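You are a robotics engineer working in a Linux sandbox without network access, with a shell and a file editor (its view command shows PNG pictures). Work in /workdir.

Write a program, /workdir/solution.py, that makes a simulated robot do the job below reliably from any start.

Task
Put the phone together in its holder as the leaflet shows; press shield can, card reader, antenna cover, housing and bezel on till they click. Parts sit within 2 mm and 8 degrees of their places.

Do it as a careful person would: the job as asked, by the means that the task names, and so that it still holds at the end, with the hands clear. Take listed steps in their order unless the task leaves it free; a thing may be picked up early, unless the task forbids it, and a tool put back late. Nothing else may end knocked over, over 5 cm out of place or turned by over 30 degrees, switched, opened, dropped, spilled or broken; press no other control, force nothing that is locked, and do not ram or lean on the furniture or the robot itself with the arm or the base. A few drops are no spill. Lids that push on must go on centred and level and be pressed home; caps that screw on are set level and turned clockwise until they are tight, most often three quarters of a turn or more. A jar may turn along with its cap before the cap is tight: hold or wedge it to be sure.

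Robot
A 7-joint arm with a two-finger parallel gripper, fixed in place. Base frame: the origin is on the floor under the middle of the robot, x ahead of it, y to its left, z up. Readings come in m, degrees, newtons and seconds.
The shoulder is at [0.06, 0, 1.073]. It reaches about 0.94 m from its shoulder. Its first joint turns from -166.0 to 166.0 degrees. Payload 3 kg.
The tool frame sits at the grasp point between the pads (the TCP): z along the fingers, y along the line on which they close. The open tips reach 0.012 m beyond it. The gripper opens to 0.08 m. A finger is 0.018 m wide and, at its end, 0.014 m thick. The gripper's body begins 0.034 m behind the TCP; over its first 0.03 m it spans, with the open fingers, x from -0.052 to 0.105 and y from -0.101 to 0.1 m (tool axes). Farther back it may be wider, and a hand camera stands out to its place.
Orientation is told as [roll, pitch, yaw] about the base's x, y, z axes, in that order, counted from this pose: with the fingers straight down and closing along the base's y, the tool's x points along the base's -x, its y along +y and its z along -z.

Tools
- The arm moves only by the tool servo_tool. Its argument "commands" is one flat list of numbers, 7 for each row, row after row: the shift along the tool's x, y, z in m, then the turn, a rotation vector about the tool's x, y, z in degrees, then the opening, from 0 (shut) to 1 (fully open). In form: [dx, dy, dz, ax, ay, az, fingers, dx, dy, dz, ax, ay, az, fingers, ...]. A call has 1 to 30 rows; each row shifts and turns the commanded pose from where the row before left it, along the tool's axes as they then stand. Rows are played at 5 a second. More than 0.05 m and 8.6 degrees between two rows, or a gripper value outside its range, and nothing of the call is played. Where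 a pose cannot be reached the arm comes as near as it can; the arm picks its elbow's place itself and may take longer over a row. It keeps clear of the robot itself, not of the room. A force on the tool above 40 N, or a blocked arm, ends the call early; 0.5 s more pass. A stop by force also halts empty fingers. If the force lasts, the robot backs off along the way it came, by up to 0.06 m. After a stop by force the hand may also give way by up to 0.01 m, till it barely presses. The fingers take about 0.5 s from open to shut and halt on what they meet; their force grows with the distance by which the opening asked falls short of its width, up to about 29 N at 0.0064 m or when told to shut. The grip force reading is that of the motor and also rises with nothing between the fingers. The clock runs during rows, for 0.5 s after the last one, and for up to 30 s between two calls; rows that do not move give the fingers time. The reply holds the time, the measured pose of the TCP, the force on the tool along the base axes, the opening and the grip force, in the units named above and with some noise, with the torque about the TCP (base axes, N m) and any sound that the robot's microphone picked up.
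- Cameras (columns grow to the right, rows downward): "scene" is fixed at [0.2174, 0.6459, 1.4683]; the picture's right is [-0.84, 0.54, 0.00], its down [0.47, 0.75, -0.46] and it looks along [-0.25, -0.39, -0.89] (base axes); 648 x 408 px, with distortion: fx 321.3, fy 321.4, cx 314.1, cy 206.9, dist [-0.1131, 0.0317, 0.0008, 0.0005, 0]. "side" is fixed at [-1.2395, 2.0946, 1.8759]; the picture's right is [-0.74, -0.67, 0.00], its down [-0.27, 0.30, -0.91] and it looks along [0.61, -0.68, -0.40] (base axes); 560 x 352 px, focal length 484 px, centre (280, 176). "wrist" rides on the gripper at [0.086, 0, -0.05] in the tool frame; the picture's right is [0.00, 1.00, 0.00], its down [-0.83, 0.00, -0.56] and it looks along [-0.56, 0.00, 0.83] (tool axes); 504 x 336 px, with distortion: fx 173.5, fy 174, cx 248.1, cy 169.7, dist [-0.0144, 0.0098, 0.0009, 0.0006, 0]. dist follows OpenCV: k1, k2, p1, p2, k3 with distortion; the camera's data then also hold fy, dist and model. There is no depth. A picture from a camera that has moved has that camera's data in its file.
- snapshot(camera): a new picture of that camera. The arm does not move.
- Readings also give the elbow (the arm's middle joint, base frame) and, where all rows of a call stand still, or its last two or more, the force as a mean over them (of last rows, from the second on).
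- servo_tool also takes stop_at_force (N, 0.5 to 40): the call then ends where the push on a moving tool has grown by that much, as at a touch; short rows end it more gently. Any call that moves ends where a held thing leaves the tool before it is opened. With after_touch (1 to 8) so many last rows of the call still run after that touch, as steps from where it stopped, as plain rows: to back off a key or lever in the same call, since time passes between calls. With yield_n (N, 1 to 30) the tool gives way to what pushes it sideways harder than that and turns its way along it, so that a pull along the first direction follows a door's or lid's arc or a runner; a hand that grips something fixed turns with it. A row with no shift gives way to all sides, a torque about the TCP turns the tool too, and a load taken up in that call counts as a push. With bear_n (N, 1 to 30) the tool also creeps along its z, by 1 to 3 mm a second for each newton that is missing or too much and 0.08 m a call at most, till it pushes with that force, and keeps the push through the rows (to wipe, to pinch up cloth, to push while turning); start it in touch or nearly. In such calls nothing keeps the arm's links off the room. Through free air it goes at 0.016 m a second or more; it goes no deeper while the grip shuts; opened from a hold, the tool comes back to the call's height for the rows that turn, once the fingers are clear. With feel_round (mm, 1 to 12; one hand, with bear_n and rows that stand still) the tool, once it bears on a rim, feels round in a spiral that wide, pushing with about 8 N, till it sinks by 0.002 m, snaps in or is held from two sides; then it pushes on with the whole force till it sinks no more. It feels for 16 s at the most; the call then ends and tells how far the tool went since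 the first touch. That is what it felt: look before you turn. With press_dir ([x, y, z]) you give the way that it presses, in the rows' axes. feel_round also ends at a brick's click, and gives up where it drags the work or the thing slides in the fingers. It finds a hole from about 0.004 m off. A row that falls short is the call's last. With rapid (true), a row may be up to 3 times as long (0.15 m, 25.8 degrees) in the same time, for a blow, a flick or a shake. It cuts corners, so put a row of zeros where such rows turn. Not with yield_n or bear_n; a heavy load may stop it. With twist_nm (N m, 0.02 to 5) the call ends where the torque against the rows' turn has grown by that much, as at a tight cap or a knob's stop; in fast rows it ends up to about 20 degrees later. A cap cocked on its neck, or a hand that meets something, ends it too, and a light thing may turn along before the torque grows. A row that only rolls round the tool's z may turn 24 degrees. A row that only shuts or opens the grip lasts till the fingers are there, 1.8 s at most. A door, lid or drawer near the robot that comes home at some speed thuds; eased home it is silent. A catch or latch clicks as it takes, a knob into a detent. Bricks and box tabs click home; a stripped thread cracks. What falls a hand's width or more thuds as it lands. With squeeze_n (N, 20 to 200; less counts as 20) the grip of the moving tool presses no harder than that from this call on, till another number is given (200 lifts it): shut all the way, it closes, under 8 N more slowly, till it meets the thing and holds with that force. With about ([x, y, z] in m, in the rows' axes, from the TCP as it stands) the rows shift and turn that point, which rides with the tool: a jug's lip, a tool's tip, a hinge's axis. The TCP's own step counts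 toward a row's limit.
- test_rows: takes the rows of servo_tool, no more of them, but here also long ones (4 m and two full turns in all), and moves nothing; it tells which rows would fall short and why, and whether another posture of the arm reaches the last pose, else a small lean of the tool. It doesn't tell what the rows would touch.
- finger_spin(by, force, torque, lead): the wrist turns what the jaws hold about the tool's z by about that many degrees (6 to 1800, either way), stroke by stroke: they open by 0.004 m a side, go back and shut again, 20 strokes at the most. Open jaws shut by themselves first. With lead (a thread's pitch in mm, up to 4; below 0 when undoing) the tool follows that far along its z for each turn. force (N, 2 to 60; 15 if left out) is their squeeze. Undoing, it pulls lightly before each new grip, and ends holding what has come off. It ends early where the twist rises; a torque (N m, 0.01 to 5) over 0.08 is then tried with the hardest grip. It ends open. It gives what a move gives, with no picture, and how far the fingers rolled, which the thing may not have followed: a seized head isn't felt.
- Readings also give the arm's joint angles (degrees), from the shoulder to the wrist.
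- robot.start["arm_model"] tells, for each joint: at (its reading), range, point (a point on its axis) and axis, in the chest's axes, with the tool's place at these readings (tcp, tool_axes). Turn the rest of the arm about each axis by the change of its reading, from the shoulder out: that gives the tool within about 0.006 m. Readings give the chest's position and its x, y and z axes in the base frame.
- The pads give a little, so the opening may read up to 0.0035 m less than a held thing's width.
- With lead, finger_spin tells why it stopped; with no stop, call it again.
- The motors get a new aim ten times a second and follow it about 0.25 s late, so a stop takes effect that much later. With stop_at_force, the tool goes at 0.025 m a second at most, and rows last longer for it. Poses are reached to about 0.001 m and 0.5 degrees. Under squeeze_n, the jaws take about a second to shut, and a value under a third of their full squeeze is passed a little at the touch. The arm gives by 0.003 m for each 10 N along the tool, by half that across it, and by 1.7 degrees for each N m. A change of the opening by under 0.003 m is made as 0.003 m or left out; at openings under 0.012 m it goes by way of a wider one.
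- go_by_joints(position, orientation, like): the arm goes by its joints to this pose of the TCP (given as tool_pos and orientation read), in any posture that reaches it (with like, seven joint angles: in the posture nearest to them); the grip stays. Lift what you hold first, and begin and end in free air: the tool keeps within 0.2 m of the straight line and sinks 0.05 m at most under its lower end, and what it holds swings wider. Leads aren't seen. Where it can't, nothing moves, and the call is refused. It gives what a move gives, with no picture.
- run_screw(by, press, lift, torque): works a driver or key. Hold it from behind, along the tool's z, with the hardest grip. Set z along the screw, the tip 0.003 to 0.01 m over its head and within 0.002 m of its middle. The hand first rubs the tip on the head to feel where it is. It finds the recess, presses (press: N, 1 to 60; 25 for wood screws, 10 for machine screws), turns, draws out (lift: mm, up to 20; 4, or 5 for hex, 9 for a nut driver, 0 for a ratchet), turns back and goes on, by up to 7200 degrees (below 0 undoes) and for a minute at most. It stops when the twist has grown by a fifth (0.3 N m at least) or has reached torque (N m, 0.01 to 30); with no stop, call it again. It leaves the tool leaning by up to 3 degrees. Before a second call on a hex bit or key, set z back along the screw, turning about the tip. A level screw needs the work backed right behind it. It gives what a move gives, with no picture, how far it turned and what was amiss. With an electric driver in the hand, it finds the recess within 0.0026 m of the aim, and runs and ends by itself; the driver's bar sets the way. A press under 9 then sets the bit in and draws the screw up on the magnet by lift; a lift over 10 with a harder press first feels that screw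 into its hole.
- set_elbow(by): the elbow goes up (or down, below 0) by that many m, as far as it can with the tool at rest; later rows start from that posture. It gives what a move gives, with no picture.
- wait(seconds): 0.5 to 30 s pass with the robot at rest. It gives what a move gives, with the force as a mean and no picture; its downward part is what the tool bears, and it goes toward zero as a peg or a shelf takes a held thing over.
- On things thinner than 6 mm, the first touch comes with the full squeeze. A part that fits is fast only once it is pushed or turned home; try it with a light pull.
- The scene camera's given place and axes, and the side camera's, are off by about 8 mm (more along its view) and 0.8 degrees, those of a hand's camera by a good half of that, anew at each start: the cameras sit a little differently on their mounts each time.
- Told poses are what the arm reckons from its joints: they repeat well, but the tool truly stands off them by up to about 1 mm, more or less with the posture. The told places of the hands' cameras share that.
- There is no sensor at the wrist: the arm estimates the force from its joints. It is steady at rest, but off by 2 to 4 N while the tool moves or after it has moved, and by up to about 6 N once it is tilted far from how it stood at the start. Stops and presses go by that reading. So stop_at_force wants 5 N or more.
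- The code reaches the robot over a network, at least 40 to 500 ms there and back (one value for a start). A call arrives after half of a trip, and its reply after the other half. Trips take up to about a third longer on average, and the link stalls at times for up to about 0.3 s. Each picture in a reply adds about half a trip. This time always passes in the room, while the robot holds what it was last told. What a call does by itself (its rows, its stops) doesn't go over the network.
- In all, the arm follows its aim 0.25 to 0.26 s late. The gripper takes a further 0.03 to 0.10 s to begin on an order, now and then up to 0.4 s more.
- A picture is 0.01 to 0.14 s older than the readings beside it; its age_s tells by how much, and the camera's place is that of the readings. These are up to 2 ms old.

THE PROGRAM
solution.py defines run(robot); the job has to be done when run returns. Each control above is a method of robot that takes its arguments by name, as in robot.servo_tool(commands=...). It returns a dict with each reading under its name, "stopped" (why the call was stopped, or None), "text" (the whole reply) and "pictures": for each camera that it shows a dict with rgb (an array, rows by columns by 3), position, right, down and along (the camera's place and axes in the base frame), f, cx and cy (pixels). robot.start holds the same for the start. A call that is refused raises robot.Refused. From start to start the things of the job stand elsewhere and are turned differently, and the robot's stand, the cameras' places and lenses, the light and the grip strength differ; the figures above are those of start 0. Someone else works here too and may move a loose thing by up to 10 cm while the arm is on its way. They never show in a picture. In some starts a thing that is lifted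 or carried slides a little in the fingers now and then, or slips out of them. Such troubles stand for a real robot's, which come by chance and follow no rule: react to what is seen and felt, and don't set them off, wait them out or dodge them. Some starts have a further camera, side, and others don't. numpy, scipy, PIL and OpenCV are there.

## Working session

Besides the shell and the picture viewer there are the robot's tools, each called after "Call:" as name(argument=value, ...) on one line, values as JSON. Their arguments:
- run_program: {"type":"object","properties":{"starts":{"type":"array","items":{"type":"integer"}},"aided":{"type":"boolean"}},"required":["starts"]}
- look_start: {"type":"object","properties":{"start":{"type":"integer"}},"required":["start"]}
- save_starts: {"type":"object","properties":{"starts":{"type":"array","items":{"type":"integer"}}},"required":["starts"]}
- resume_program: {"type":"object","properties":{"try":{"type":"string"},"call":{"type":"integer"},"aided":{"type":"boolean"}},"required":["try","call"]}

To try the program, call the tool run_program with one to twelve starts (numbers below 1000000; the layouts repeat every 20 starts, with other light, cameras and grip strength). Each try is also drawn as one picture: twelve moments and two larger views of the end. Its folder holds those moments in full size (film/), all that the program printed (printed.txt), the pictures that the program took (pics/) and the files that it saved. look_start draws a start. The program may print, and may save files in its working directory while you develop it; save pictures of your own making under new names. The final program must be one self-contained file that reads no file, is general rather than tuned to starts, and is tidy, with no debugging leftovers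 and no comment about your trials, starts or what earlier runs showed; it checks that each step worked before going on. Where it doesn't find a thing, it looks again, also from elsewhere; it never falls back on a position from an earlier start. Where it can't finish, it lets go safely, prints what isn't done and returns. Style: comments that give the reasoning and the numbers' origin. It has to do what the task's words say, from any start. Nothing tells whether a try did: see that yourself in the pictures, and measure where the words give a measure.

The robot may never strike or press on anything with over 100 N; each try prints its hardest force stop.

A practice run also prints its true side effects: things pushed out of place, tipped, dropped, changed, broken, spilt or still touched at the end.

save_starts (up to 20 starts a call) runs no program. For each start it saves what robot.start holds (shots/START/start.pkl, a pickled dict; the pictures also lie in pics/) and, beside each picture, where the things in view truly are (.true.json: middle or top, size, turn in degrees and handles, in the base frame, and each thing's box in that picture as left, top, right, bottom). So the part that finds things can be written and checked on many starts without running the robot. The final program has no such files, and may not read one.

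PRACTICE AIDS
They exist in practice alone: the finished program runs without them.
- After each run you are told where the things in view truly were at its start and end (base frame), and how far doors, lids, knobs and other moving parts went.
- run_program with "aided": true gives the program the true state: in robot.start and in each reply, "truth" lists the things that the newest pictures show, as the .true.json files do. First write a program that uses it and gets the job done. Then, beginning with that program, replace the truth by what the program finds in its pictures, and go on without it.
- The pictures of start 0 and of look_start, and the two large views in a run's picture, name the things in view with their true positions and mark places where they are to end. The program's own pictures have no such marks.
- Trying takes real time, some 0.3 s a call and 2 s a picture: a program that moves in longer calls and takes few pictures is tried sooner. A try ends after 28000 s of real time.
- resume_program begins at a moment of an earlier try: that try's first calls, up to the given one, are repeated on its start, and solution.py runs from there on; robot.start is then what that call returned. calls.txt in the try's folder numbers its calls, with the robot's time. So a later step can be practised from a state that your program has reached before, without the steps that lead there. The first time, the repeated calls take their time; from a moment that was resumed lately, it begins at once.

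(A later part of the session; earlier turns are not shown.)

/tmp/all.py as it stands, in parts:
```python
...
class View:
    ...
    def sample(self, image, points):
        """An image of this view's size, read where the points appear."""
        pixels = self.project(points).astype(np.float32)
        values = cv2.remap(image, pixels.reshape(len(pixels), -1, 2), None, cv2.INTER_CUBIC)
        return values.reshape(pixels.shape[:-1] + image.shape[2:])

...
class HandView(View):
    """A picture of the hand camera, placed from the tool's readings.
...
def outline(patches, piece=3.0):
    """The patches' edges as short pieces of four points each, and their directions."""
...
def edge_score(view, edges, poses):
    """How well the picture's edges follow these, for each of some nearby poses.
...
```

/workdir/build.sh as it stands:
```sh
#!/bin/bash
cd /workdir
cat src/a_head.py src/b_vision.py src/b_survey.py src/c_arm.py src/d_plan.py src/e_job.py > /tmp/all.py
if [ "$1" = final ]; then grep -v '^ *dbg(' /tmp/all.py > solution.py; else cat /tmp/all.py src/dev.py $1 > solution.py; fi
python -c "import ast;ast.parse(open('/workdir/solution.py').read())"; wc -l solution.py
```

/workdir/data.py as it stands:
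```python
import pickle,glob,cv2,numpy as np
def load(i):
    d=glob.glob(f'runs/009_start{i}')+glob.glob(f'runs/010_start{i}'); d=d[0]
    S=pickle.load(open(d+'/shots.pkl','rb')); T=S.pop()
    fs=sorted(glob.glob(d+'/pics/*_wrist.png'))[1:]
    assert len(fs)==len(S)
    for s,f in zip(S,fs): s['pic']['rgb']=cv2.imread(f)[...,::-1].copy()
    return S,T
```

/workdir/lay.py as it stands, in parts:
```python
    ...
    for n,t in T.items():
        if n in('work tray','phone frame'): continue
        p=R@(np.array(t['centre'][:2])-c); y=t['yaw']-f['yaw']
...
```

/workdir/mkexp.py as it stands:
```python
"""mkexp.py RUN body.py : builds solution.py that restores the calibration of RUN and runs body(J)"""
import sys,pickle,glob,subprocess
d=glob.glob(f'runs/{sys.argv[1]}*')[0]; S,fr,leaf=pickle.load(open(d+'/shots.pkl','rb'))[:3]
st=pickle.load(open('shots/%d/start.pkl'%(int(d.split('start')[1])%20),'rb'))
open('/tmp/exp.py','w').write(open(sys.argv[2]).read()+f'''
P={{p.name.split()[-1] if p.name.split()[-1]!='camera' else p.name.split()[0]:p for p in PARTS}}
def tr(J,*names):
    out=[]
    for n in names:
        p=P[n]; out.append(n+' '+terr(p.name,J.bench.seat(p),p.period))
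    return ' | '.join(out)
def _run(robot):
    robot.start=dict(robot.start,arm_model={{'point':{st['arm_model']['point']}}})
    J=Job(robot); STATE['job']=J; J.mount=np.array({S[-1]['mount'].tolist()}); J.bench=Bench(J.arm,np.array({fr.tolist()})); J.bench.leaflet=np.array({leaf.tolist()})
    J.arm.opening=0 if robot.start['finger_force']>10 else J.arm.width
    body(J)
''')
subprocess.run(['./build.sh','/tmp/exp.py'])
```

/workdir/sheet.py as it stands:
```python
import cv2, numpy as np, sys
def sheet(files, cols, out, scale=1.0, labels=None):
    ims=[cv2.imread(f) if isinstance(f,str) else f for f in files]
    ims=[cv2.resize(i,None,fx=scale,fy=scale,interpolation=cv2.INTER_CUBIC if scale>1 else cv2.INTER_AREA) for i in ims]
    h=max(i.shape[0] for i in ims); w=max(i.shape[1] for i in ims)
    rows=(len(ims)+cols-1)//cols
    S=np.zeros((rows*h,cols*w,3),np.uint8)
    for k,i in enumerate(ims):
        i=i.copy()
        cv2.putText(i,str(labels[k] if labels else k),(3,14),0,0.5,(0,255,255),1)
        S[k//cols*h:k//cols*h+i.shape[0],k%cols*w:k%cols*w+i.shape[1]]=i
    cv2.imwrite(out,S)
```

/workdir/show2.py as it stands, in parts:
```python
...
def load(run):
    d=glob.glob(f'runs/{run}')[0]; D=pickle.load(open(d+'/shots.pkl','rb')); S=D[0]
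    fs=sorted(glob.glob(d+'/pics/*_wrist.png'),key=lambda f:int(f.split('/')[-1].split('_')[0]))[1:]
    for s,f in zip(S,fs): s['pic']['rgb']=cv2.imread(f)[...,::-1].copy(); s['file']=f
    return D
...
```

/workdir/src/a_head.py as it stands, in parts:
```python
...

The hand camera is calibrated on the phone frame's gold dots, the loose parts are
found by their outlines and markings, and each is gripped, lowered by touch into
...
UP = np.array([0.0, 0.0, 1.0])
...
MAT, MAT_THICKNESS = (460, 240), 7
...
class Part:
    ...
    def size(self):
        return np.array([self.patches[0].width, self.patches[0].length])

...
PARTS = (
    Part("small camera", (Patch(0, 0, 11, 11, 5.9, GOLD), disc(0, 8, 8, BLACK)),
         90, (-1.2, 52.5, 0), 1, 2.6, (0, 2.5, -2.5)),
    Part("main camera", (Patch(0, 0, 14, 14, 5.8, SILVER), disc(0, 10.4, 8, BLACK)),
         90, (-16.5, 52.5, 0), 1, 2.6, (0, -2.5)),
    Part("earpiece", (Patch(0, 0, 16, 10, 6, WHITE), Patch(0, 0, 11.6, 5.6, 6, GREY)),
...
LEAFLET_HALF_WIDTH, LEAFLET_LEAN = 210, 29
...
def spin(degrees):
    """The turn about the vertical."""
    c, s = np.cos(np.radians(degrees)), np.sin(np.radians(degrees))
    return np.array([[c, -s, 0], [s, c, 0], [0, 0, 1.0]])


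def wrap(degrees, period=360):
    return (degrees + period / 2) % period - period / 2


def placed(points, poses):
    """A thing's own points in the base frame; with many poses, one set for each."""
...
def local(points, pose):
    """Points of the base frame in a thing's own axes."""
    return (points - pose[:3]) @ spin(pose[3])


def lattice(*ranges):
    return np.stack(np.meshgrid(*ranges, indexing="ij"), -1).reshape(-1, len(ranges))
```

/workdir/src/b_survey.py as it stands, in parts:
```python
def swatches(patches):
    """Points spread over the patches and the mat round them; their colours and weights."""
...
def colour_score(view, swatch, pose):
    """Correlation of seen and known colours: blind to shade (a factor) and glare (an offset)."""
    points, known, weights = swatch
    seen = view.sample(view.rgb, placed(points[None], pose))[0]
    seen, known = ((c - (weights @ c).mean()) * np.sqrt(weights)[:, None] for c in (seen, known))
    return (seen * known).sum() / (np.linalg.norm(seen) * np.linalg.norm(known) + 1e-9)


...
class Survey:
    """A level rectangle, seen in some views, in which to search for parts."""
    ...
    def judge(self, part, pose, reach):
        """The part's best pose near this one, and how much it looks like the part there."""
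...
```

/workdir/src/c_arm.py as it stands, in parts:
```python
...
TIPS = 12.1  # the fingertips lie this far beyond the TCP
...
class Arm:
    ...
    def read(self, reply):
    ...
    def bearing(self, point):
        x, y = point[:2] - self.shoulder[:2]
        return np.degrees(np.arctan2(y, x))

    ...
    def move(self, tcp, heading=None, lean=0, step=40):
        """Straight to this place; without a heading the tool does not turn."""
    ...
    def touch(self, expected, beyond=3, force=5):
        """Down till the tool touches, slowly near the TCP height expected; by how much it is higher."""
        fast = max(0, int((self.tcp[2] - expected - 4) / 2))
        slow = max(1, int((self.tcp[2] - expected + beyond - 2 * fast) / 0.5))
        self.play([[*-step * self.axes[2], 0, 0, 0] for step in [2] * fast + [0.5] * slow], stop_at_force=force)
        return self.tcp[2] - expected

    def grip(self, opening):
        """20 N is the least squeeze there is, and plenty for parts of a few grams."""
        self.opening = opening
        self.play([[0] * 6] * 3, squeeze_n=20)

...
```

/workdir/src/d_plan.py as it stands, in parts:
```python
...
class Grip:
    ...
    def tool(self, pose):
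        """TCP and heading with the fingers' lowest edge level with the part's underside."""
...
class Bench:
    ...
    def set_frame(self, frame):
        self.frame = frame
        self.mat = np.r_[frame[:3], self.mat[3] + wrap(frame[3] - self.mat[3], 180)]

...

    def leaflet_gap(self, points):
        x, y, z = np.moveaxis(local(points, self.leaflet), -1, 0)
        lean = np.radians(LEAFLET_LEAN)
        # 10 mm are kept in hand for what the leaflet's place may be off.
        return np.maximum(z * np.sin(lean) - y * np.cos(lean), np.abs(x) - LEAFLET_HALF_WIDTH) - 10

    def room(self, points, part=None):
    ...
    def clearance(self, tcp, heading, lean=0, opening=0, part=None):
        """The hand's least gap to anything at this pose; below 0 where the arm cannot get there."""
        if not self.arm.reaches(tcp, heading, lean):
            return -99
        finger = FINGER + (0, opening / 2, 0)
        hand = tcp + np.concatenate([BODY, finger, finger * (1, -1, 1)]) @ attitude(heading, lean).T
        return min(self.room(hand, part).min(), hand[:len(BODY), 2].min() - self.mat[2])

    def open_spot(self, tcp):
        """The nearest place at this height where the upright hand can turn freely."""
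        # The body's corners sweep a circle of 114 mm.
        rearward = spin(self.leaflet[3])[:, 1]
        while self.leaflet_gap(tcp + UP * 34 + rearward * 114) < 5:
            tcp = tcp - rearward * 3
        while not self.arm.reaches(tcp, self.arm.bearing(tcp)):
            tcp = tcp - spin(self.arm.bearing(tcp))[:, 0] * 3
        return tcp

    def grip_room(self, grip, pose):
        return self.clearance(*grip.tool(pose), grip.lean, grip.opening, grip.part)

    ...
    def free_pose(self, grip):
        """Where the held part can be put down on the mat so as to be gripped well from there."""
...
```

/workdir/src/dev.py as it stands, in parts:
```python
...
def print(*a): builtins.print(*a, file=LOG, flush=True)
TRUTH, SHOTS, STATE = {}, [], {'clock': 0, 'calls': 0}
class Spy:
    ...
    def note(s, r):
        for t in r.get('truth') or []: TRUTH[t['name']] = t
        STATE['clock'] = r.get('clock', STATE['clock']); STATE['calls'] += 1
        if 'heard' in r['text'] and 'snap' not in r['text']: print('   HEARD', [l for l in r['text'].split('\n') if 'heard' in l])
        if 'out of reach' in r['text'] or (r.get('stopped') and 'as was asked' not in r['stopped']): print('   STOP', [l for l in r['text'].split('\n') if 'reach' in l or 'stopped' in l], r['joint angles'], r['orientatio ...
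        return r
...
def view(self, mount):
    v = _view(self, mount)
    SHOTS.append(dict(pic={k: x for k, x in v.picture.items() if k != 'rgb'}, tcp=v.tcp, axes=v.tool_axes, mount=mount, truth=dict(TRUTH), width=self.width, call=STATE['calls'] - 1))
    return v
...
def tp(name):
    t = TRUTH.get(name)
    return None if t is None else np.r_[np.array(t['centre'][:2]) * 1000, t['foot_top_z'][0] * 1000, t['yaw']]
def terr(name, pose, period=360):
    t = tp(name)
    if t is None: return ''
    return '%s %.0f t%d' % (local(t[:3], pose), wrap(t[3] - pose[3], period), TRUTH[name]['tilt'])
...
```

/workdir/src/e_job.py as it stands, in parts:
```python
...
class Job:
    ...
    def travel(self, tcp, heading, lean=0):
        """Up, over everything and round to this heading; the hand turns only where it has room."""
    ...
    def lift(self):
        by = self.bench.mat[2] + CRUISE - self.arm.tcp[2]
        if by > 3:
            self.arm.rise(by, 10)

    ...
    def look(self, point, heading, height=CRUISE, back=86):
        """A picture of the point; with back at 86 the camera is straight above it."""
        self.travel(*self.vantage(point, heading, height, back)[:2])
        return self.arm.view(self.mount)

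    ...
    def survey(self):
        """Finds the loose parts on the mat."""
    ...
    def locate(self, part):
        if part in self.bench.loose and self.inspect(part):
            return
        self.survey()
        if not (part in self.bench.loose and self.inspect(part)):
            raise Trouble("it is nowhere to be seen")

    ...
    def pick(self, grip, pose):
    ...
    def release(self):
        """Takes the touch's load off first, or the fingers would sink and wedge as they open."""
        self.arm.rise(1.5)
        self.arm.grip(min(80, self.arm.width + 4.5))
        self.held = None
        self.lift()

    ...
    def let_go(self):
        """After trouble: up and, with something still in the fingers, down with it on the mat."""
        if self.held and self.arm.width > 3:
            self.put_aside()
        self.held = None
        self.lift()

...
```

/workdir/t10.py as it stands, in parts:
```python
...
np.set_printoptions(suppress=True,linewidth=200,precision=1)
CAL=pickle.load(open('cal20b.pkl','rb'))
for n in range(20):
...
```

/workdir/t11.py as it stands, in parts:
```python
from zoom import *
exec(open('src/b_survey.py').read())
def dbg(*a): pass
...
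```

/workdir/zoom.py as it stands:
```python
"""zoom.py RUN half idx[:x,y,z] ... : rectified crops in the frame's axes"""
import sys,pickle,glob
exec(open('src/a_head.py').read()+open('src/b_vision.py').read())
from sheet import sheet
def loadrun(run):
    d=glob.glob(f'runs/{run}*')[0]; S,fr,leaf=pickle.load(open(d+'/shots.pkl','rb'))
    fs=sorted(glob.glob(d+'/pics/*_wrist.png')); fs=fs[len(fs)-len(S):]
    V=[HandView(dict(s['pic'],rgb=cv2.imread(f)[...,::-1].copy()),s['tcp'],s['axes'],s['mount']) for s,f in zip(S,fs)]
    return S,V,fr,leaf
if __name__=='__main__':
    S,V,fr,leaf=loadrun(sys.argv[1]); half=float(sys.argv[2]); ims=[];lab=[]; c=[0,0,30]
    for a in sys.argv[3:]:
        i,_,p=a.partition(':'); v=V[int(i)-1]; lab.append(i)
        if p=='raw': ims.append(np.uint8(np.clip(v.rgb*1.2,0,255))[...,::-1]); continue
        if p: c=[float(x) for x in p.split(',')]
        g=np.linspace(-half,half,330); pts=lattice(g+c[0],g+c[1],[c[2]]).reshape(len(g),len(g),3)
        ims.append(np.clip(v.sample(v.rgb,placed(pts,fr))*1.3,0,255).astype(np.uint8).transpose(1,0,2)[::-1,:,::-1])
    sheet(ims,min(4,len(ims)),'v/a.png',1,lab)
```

View /workdir/v/a.png

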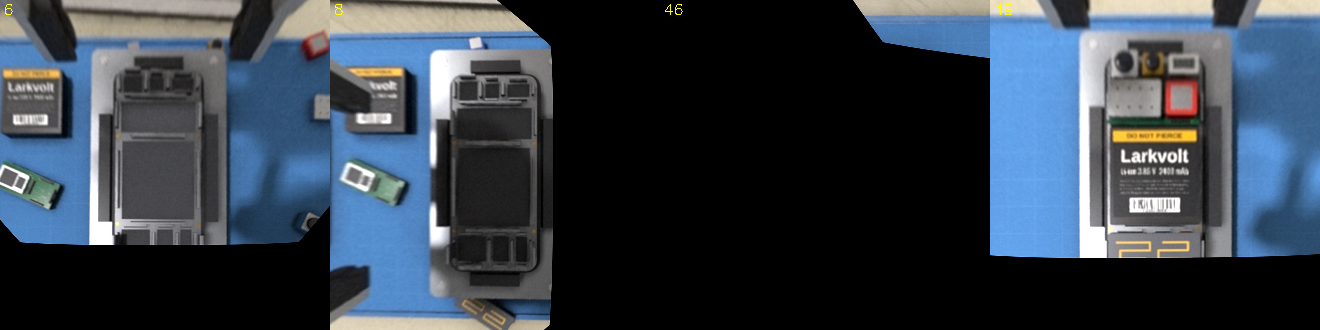

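```bash
cd /workdir; python - <<'E'
import re
s=open('src/d_plan.py').read()
s=s.replace('''    def leaflet_gap(self, points):
        x, y, z = np.moveaxis(local(points, self.leaflet), -1, 0)
        lean = np.radians(LEAFLET_LEAN)
        # 10 mm are kept in hand for what the leaflet's place may be off.
        return np.maximum(z * np.sin(lean) - y * np.cos(lean), np.abs(x) - LEAFLET_HALF_WIDTH) - 10
''','''    def leaflet_gap(self, points, half_width=LEAFLET_HALF_WIDTH):
        x, y, z = np.moveaxis(local(points, self.leaflet), -1, 0)
        lean = np.radians(LEAFLET_LEAN)
        # 10 mm are kept in hand for what the leaflet's place may be off.
        return np.maximum(z * np.sin(lean) - y * np.cos(lean), np.abs(x) - half_width) - 10
''')
s=s.replace('''rearward * 114) < 5''','''rearward * 114, np.inf) < 5''')
open('src/d_plan.py','w').write(s)
import pickle,glob,numpy as np
exec(open('src/a_head.py').read())
for d in sorted(glob.glob('runs/020*'))+sorted(glob.glob('runs/018*')):
    S,fr,leaf=pickle.load(open(d+'/shots.pkl','rb'))[:3]
    T=S[-1]['truth']; t=T['work tray']; print(d,np.round(local(np.array(t['centre'])*1000,fr),1),round(t['yaw']-fr[3],1),t['foot_top_z'],T['phone frame']['foot_top_z'])
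S,fr,leaf=pickle.load(open('runs/020_start14/shots.pkl','rb'))
for k,t in S[21]['truth'].items(): print(k,np.round(local(np.array(t['centre'])*1000,fr)[:2]),round(wrap(t['yaw']-fr[3])),end='; ')
E
cat > x2.py <<'E'
def roll(J,grip):
    arm,bench,part=J.arm,J.bench,grip.part
    length=part.size[grip.turn//90%2]
    radius=length-part.height/2-1
    # the grip point: at the fingers' forward corner
    opts=[]
    for end in (1,-1):
        for y in range(-90,61,15):
            heading=bench.mat[3]+90-90*end
            edge=placed((end*MAT[0]/2,y,0),bench.mat)
            path=[edge+spin(heading)[:,0]*(radius*np.cos(a)-7)+UP*(TIPS+max(2,radius*np.sin(a)-4-part.height*.6)) for a in np.radians(np.arange(30,151,10))]
            opts.append((min(10,min(bench.clearance(t,heading,0,grip.span,part) for t in path[::4]))-np.linalg.norm(edge-arm.tcp)/200,heading,path))
    m,heading,path=max(opts,key=lambda o:o[0])
    start=path[0]+spin(heading)[:,0]*6
    J.travel(start,heading); arm.move(start+UP*8); arm.move(start,step=2)
    def s(tag):
        arm.view(J.mount); t=TRUTH[part.name]; print('  ',tag,'w %.1f'%arm.width,'tilt',t['tilt'],(np.array(t['centre'])*1000-arm.tcp)@spin(heading),J.robot.last['wrist_force'])
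    s('start %.1f'%m)
    for i,t in enumerate(path):
        arm.move(t,step=2)
        if i%4==0: s(i)
    J.lift(); s('up')
def body(J):
    a=J.arm; b=J.bench
    b.set_frame(b.frame); b.mat[3]=a.bearing(b.mat)-90+wrap(b.mat[3]-a.bearing(b.mat)+90,180)
    J.survey()
    for n in NAMES:
        p=P[n]
        try:
            J.locate(p); pose=b.loose[p]
            opts=[]
            for turn in range(0,360,90):
                L=p.size[turn//90%2]
                for lean in (36,30):
                    g=Grip(p,turn,L/2-3,lean,4); opts.append((min(4,b.grip_room(g,pose))+lean/30-abs(L-17)/10,g))
            r,g=max(opts,key=lambda o:o[0])
            if b.grip_room(g,pose)<1: print(n,'no grip'); continue
            J.pick(g,pose); roll(J,g)
            pose=b.free_pose(Grip(p,g.turn,-p.size[g.turn//90%2]/2-6,0,4)); tcp,h=Grip(p,g.turn,-p.size[g.turn//90%2]/2-6,0,4).tool(pose)
            J.travel(tcp,h); a.move(tcp+UP*25); hi=a.touch(tcp[2]+10,beyond=12); J.release(); b.loose[p]=pose
            J.look(pose,h); t=TRUTH[p.name]; print(n,'DONE high %.1f'%(hi+10),'tilt',t['tilt'],terr(p.name,pose),'pic',len(SHOTS)); b.loose[p]=np.r_[tp(p.name)[:2],b.mat[2],t['yaw']]
            J.look(b.loose[p],h+90)
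        except Trouble as e:
            print(n,'trouble',e); J.let_go()
NAMES=['reader','can','earpiece','small','port','motor','board','bezel']
E
sed -i "s/STATE\['calls'\] += 1$/STATE['calls'] += 1; s.last = r/" src/dev.py; python mkexp.py 020_start14 x2.py
```

```text
runs/020_start10 [0.1 0.8 9.8] -0.1 [0.74, 0.772] [0.765, 0.782]
runs/020_start14 [ 0.6 -0.4  8.4] -0.1 [0.74, 0.772] [0.765, 0.782]
runs/020_start3 [-0.1 -0.   8.6] 0.0 [0.74, 0.772] [0.765, 0.783]
runs/020_start9 [-0.5  0.   8.9] -0.1 [0.74, 0.772] [0.765, 0.783]
runs/018_start6 [0.1 0.4 9.1] -0.1 [0.74, 0.772] [0.765, 0.782]
main camera [122. -37.] 63; small camera [ 46. 106.] 102; earpiece [209. 118.] 105; loudspeaker [  64. -101.] -70; charging port [-20. 101.] -170; haptic motor [ 171. -116.] 41; main board [-107.   -6.] -24; pouch battery [-100.   60.] 0; shield can [141.  57.] 178; card reader [130. 110.] -67; antenna cover [ -14. -111.] -32; back housing [-185.   -0.] 0; camera bezel [172. -45.] 124; phone frame [ 1. -0.] 0; work tray [ 1. -0.] 0; phone leaflet [-100.  248.] -3; 1130 solution.py
```

Call:
resume_program(try="020_start14", call=25, aided=true)

```text
start 14: the program ran to its end; ended at 172 s after 45 calls; force stops 0; side effects: ph reader is still touched; picture: runs/021_start14/film.png
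truly, at the start (base frame, m): main camera middle [0.382, 0.464, 0.751], turned 18.0 degrees; small camera middle [0.429, 0.619, 0.751], turned 57.0 degrees; earpiece middle [0.553, 0.513, 0.75], turned 60.0 degrees; loudspeaker middle [0.296, 0.46, 0.75], turned -115.0 degrees; charging port middle [0.379, 0.662, 0.749], turned 145.0 degrees; haptic motor middle [0.361, 0.374, 0.75], turned -4.0 degrees; main board middle [0.242, 0.648, 0.75], turned -69.0 degrees; pouch battery middle [0.293, 0.69, 0.751], turned -45.0 degrees; shield can middle [0.462, 0.518, 0.749], turned 133.0 degrees; card reader middle [0.492, 0.563, 0.749], turned -112.0 degrees; antenna cover middle [0.233, 0.508, 0.749], turned -77.0 degrees; back housing middle [0.191, 0.707, 0.754], turned -45.0 degrees; camera bezel middle [0.412, 0.424, 0.75], turned 79.0 degrees
truly, at the end (base frame, m): main camera middle [0.382, 0.464, 0.751], turned 18.0 degrees; small camera middle [0.429, 0.619, 0.751], turned 57.0 degrees; earpiece middle [0.553, 0.513, 0.75], turned 60.0 degrees; loudspeaker middle [0.296, 0.46, 0.75], turned -115.0 degrees; charging port middle [0.379, 0.662, 0.749], turned 145.0 degrees; main board middle [0.242, 0.648, 0.75], turned -69.0 degrees; pouch battery middle [0.293, 0.69, 0.751], turned -45.0 degrees; shield can middle [0.462, 0.518, 0.749], turned 133.0 degrees; card reader middle [0.535, 0.448, 0.747], turned -43.0 degrees; antenna cover middle [0.233, 0.508, 0.749], turned -77.0 degrees; back housing middle [0.191, 0.707, 0.754], turned -45.0 degrees; camera bezel middle [0.412, 0.424, 0.75], turned 79.0 degrees; phone frame middle [0.322, 0.576, 0.774], turned -45.0 degrees; work tray middle [0.322, 0.576, 0.756], turned -45.0 degrees; phone leaflet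 middle [0.426, 0.823, 0.873], turned -48.0 degrees
END 74 s real 171.1 s sim 46 calls
```

```bash
cd /workdir; cat runs/021_start14/log.txt | cut -c1-200
```

```text
  97  25 p12 survey missing [] low [('shield can', 0.76)]
 146  33 p13 pick CARD READER like 1.70 t180 s5 l36 g4 None [-0.3  0.  -0.6] 0 t0 floor -0.1 [ 0.3 -0.5]
 152  37 p13 grip w 16.3 lead 1.3 [ 0.3 -0.2]
Traceback (most recent call last):
  File "solution.py", line 1069, in run
    try: _run(Spy(robot))
         ~~~~^^^^^^^^^^^^
  File "solution.py", line 1130, in _run
    body(J)
    ~~~~^^^
  File "solution.py", line 1111, in body
    J.pick(g,pose); roll(J,g)
                    ~~~~^^^^^
  File "solution.py", line 1091, in roll
    s('start %.1f'%m)
    ~^^^^^^^^^^^^^^^^
  File "solution.py", line 1090, in s
    arm.view(J.mount); t=TRUTH[part.name]; print('  ',tag,'w %.1f'%arm.width,'tilt',t['tilt'],(np.array(t['centre'])*1000-arm.tcp)@spin(heading),J.robot.last['wrist_force'])
                                                                                                                                                 ~~~~~~~~~~~~^^^^^^^^^^^^^^^
KeyError: 'wrist_force'
```

```bash
cd /workdir; sed -i "s/; s.last = r$/; s.last = r if 'wrist_force' in r else s.last/" src/dev.py; python mkexp.py 020_start14 x2.py
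```

```text
1130 solution.py
```

Call:
resume_program(try="020_start14", call=25, aided=true)

```text
start 14: the program ran to its end; ended at 566 s after 271 calls; force stops 0; side effects: none; picture: runs/022_start14/film.png
truly, at the start (base frame, m): main camera middle [0.382, 0.464, 0.751], turned 18.0 degrees; small camera middle [0.429, 0.619, 0.751], turned 57.0 degrees; earpiece middle [0.553, 0.513, 0.75], turned 60.0 degrees; loudspeaker middle [0.296, 0.46, 0.75], turned -115.0 degrees; charging port middle [0.379, 0.662, 0.749], turned 145.0 degrees; haptic motor middle [0.361, 0.374, 0.75], turned -4.0 degrees; main board middle [0.242, 0.648, 0.75], turned -69.0 degrees; pouch battery middle [0.293, 0.69, 0.751], turned -45.0 degrees; shield can middle [0.462, 0.518, 0.749], turned 133.0 degrees; card reader middle [0.492, 0.563, 0.749], turned -112.0 degrees; antenna cover middle [0.233, 0.508, 0.749], turned -77.0 degrees; back housing middle [0.191, 0.707, 0.754], turned -45.0 degrees; camera bezel middle [0.412, 0.424, 0.75], turned 79.0 degrees
truly, at the end (base frame, m): main camera middle [0.382, 0.464, 0.751], turned 18.0 degrees; small camera middle [0.429, 0.619, 0.751], turned 57.0 degrees; loudspeaker middle [0.296, 0.461, 0.75], turned -115.0 degrees; charging port middle [0.379, 0.662, 0.749], turned 145.0 degrees; main board middle [0.242, 0.648, 0.75], turned -69.0 degrees; pouch battery middle [0.293, 0.69, 0.751], turned -45.0 degrees; shield can middle [0.445, 0.479, 0.749], turned 44.0 degrees; card reader middle [0.49, 0.451, 0.749], turned 135.0 degrees; antenna cover middle [0.233, 0.508, 0.749], turned -77.0 degrees; back housing middle [0.191, 0.707, 0.754], turned -45.0 degrees; camera bezel middle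 [0.442, 0.421, 0.75], turned -134.0 degrees; phone frame middle [0.322, 0.577, 0.774], turned -45.0 degrees; work tray middle [0.321, 0.577, 0.756], turned -45.0 degrees; phone leaflet middle [0.426, 0.823, 0.873], turned -48.0 degrees
END 260 s real 565.2 s sim 272 calls
```

```bash
cd /workdir; cat runs/022_start14/log.txt | cut -c1-200
```

```text
  97  25 p12 survey missing [] low [('shield can', 0.69)]
 143  33 p13 pick CARD READER like 1.63 t180 s5 l36 g4 None [-0.6 -0.3 -0.6] -1 t0 floor -0.2 [0.1 0.1]
 148  37 p13 grip w 16.3 lead 0.0 [-0.2 -0.1]
   start 9.4 w 16.3 tilt 36 [  0.8  -0.9 -14.7] [-0.5, -0.2, 1.8]
   0 w 16.3 tilt 37 [  1.6  -0.3 -14.2] [3.6, -3.7, 0.3]
   4 w 16.3 tilt 75 [  6.9  -0.4 -15.7] [1.9, -2.5, 1.0]
   8 w 16.3 tilt 119 [ 11.5  -0.4 -14.2] [2.0, -3.8, 0.5]
   12 w 16.3 tilt 155 [ 15.4  -1.  -11.9] [0.8, 1.2, 5.2]
   up w 16.3 tilt 156 [ 15.8   0.  -11.2] [-0.7, 0.1, -0.7]
reader DONE high 3.7 tilt 180 [-0.2  0.1 -0.6] -0 t180 pic 20
 229  82 p22 pick SHIELD CAN like 1.82 t90 s6.5 l30 g4 None [ 0.3 -0.5 -0.6] 0 t0 floor 0.4 [0.7 0.8]
 235  86 p22 grip w 26.3 lead 0.8 [1.  0.1]
   start 9.3 w 26.3 tilt 31 [ -1.5  -0.4 -15.8] [-1.7, 0.0, 4.9]
   0 w 26.3 tilt 32 [ -1.2   0.1 -15.5] [5.1, -7.3, 7.2]
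   4 w 26.3 tilt 72 [  6.6  -0.9 -16.9] [2.0, -1.4, 2.4]
   8 w 26.3 tilt 112 [ 12.2  -0.3 -15.5] [2.1, -2.8, 2.6]
   12 w 26.3 tilt 153 [ 17.   -0.8 -10.9] [-1.0, -2.4, 4.5]
   up w 26.3 tilt 153 [ 16.8  -0.5 -10.6] [-2.9, -0.6, -0.8]
can DONE high 3.8 tilt 180 [ 0.2  0.4 -0.6] 179 t180 pic 29
 311 129 p31 pick EARPIECE like 2.21 t180 s5 l36 g4 None [-0.5 -0.8 -0.6] -0 t0 floor -0.1 [-0.4  0.2]
 317 133 p31 grip w 9.2 lead 0.9 [ 0.2 -0.1]
   start 9.3 w 9.2 tilt 37 [  1.7  -0.1 -14.7] [-1.6, 0.6, 1.4]
   0 w 9.2 tilt 36 [  1.7  -0.  -14.6] [2.5, -4.8, 0.6]
   4 w 9.2 tilt 80 [  7.9  -0.  -15.5] [-0.7, 1.3, 6.7]
   8 w 9.2 tilt 134 [ 14.7  -0.2 -12.6] [2.7, -1.7, -0.8]
   12 w 9.2 tilt 153 [ 16.3  -1.  -10.4] [0.5, -0.9, -0.5]
   up w 9.2 tilt 152 [ 15.6  -0.2 -10.6] [-1.2, -0.9, -2.1]
earpiece DONE high 0.2 tilt 166 [-2.6  1.2  0.4] 180 t166 pic 38
small no grip
port no grip
 409 182 p42 pick HAPTIC MOTOR like 1.42 t90 s6 l36 g4 None [-0.5 -0.3 -0.6] -1 t0 floor 0.0 [-0.3  0.2]
 415 186 p42 grip w 8.1 lead 0.3 [-0.3 -0.4]
   start 9.4 w 8.1 tilt 36 [  1.6  -0.6 -15. ] [0.9, 1.2, 1.6]
   0 w 8.1 tilt 36 [  1.6  -0.5 -15. ] [5.1, -2.8, 2.1]
   4 w 8.1 tilt 74 [  7.5  -0.7 -16.2] [4.0, -1.2, 6.5]
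   8 w 8.1 tilt 115 [ 13.6  -0.2 -14.3] [1.3, -2.9, -1.1]
   12 w 8.1 tilt 153 [ 17.7  -0.7 -10.3] [0.2, -1.1, 1.7]
   up w 8.1 tilt 153 [17.1 -0.5 -9.9] [-0.6, 0.4, -1.4]
motor DONE high 0.1 tilt 180 [ 0.5  3.3 -0.6] -0 t180 pic 49
board no grip
 498 231 p52 pick CAMERA BEZEL like 1.63 t90 s7 l36 g4 None [-0.1  0.9 -0.6] 0 t0 floor 0.1 [-0.2 -0.1]
 504 235 p52 grip w 34.0 lead 0.7 [0.3 0.3]
   start 9.5 w 34.0 tilt 36 [ -0.2  -0.6 -15.5] [-0.9, 0.2, 1.8]
   0 w 34.0 tilt 36 [  0.4  -1.1 -15.3] [4.0, -4.2, 2.6]
   4 w 34.0 tilt 80 [  5.6  -0.6 -15.2] [3.4, -2.4, -1.6]
   8 w 34.0 tilt 134 [  9.9  -1.2 -13.9] [3.2, -3.2, 2.4]
   12 w 34.0 tilt 175 [ 10.6  -0.7 -10.2] [0.3, -0.7, 0.3]
   up w 34.0 tilt 175 [ 11.5  -0.2 -10.4] [-1.0, -0.3, 1.2]
bezel DONE high 0.4 tilt 180 [-0.3 -5.1 -0.6] 1 t180 pic 59
```

```bash
cd /workdir; cat > z2.py <<'E'
import sys
sys.argv=sys.argv[:1]+sys.argv[1:]
from zoom import *
def crops(run,items,half=22,cols=6,px=220):
    S,V,fr,leaf=loadrun(run); ims=[];lab=[]
    for i,name in items:
        v=V[i-1]; t=S[i-1]['truth'][name]; c=np.r_[np.array(t['centre'][:2])*1000,t['foot_top_z'][1]*1000,fr[3]]
        g=np.linspace(-half,half,px); pts=lattice(g,g,[0]).reshape(px,px,3)
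        ims.append(np.clip(v.sample(v.rgb,placed(pts,c))*1.3,0,255).astype(np.uint8).transpose(1,0,2)[::-1,:,::-1]); lab.append(f"{i} t{t['tilt']}")
    sheet(ims,min(cols,len(ims)),'v/a.png',1,lab)
if __name__=='__main__': crops(sys.argv[1],eval(sys.argv[2]),*[int(a) for a in sys.argv[3:]])
E
python z2.py 022_start14 "[(13,'card reader'),(22,'shield can'),(31,'earpiece'),(42,'haptic motor'),(52,'camera bezel'),(20,'card reader'),(29,'shield can'),(38,'earpiece'),(49,'haptic motor'),(59,'camera bezel')]" 22 5
```

```text
(no output)
```

View /workdir/v/a.png

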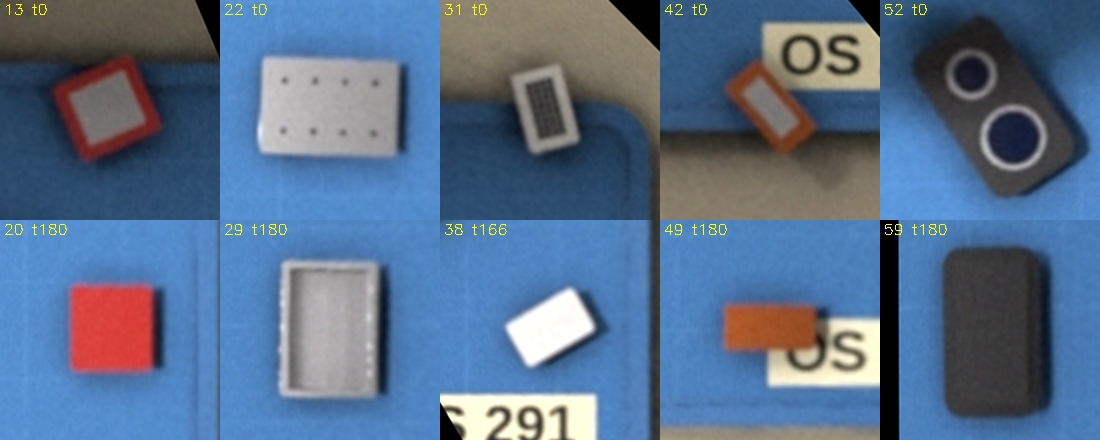

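```bash
cd /workdir; cat > t12.py <<'E'
import pickle,sys,glob
from zoom import *
exec(open('src/b_survey.py').read())
from data import load
np.set_printoptions(suppress=True,linewidth=200,precision=2)
CAL=pickle.load(open('cal20b.pkl','rb')); R={p.name:[] for p in PARTS}
def dbg(*a): pass
def meas(v,fr,p,true):
    S=Survey([v],fr,true[:3],(1,1)); q,l=S.judge(p,true,2)
    m=edge_score(v,outline(p.patches[1:]),q[None])[0]
    pts,kn,w=swatches(p.patches); inn=(np.abs(pts[:,:2])<p.size/2).all(1)
    r=colour_score(v,(pts[inn],kn[inn],w[inn]/w[inn].sum()),q)
    return l,m,r
for n in range(20):
    S,T=load(n); m,fr=CAL[n]
    for p in PARTS:
        t=T[p.name]; true=np.array([t['centre'][0]*1000,t['centre'][1]*1000,fr[2],t['yaw']])
        if t['tilt']: continue
        s=[s for s in S if s['tag']=='close '+p.name][0]; v=HandView(s['pic'],s['p']*1000,s['R'],m)
        R[p.name].append(meas(v,fr,p,true))
for k,v in R.items(): v=np.sort(np.array(v),0); print(k,v[0],v[2],v[10])
S,V,fr,leaf=loadrun('022_start14'); P={p.name:p for p in PARTS}
for i,name in [(20,'card reader'),(29,'shield can'),(38,'earpiece'),(49,'haptic motor'),(59,'camera bezel')]:
    for j in (i,i+1):
        t=S[j-1]['truth'][name]; true=np.array([t['centre'][0]*1000,t['centre'][1]*1000,fr[2],t['yaw']]); print(name,np.array(meas(V[j-1],fr,P[name],true)),end=' ')
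    print()
E
OMP_NUM_THREADS=1 python t12.py
```

```text
small camera [0.   1.49 0.04] [1.3  1.6  0.84] [1.6  1.91 0.88]
main camera [0.59 1.71 0.35] [1.68 1.85 0.89] [2.04 2.35 0.93]
earpiece [1.96 2.16 0.95] [2.2  2.33 0.97] [2.76 2.9  0.98]
charging port [1.05 1.83 0.71] [1.44 2.01 0.86] [1.69 2.24 0.93]
loudspeaker [1.03 1.95 0.77] [1.21 2.01 0.8 ] [1.58 2.23 0.92]
haptic motor [1.35 1.77 0.8 ] [1.47 1.94 0.87] [1.73 2.22 0.88]
antenna cover [1.17 2.04 0.67] [1.54 2.08 0.87] [1.71 2.41 0.91]
main board [0.86 2.04 0.54] [1.64 2.54 0.89] [2.   2.97 0.92]
shield can [1.47 1.5  0.79] [1.57 1.91 0.87] [2.09 2.44 0.96]
card reader [1.28 2.02 0.75] [1.63 2.17 0.95] [1.9  2.28 0.98]
pouch battery [0.79 1.94 0.49] [0.95 2.18 0.65] [1.04 2.43 0.71]
back housing [0.62 0.   0.51] [0.88 1.89 0.52] [1.03 2.55 0.71]
camera bezel [1.46 2.08 0.93] [1.7  2.27 0.96] [1.91 2.52 0.98]
card reader [0.79 0.29 0.54] card reader [0.82 0.72 0.51] 
shield can [0.6  0.56 0.23] shield can [ 0.43  0.49 -0.02] 
earpiece [0.94 0.18 0.17] earpiece [ 0.93  0.19 -0.01] 
haptic motor [0.79 0.54 0.61] haptic motor [0.81 0.49 0.6 ] 
camera bezel [0.17 0.22 0.09] camera bezel [0.17 0.2  0.07] 
```

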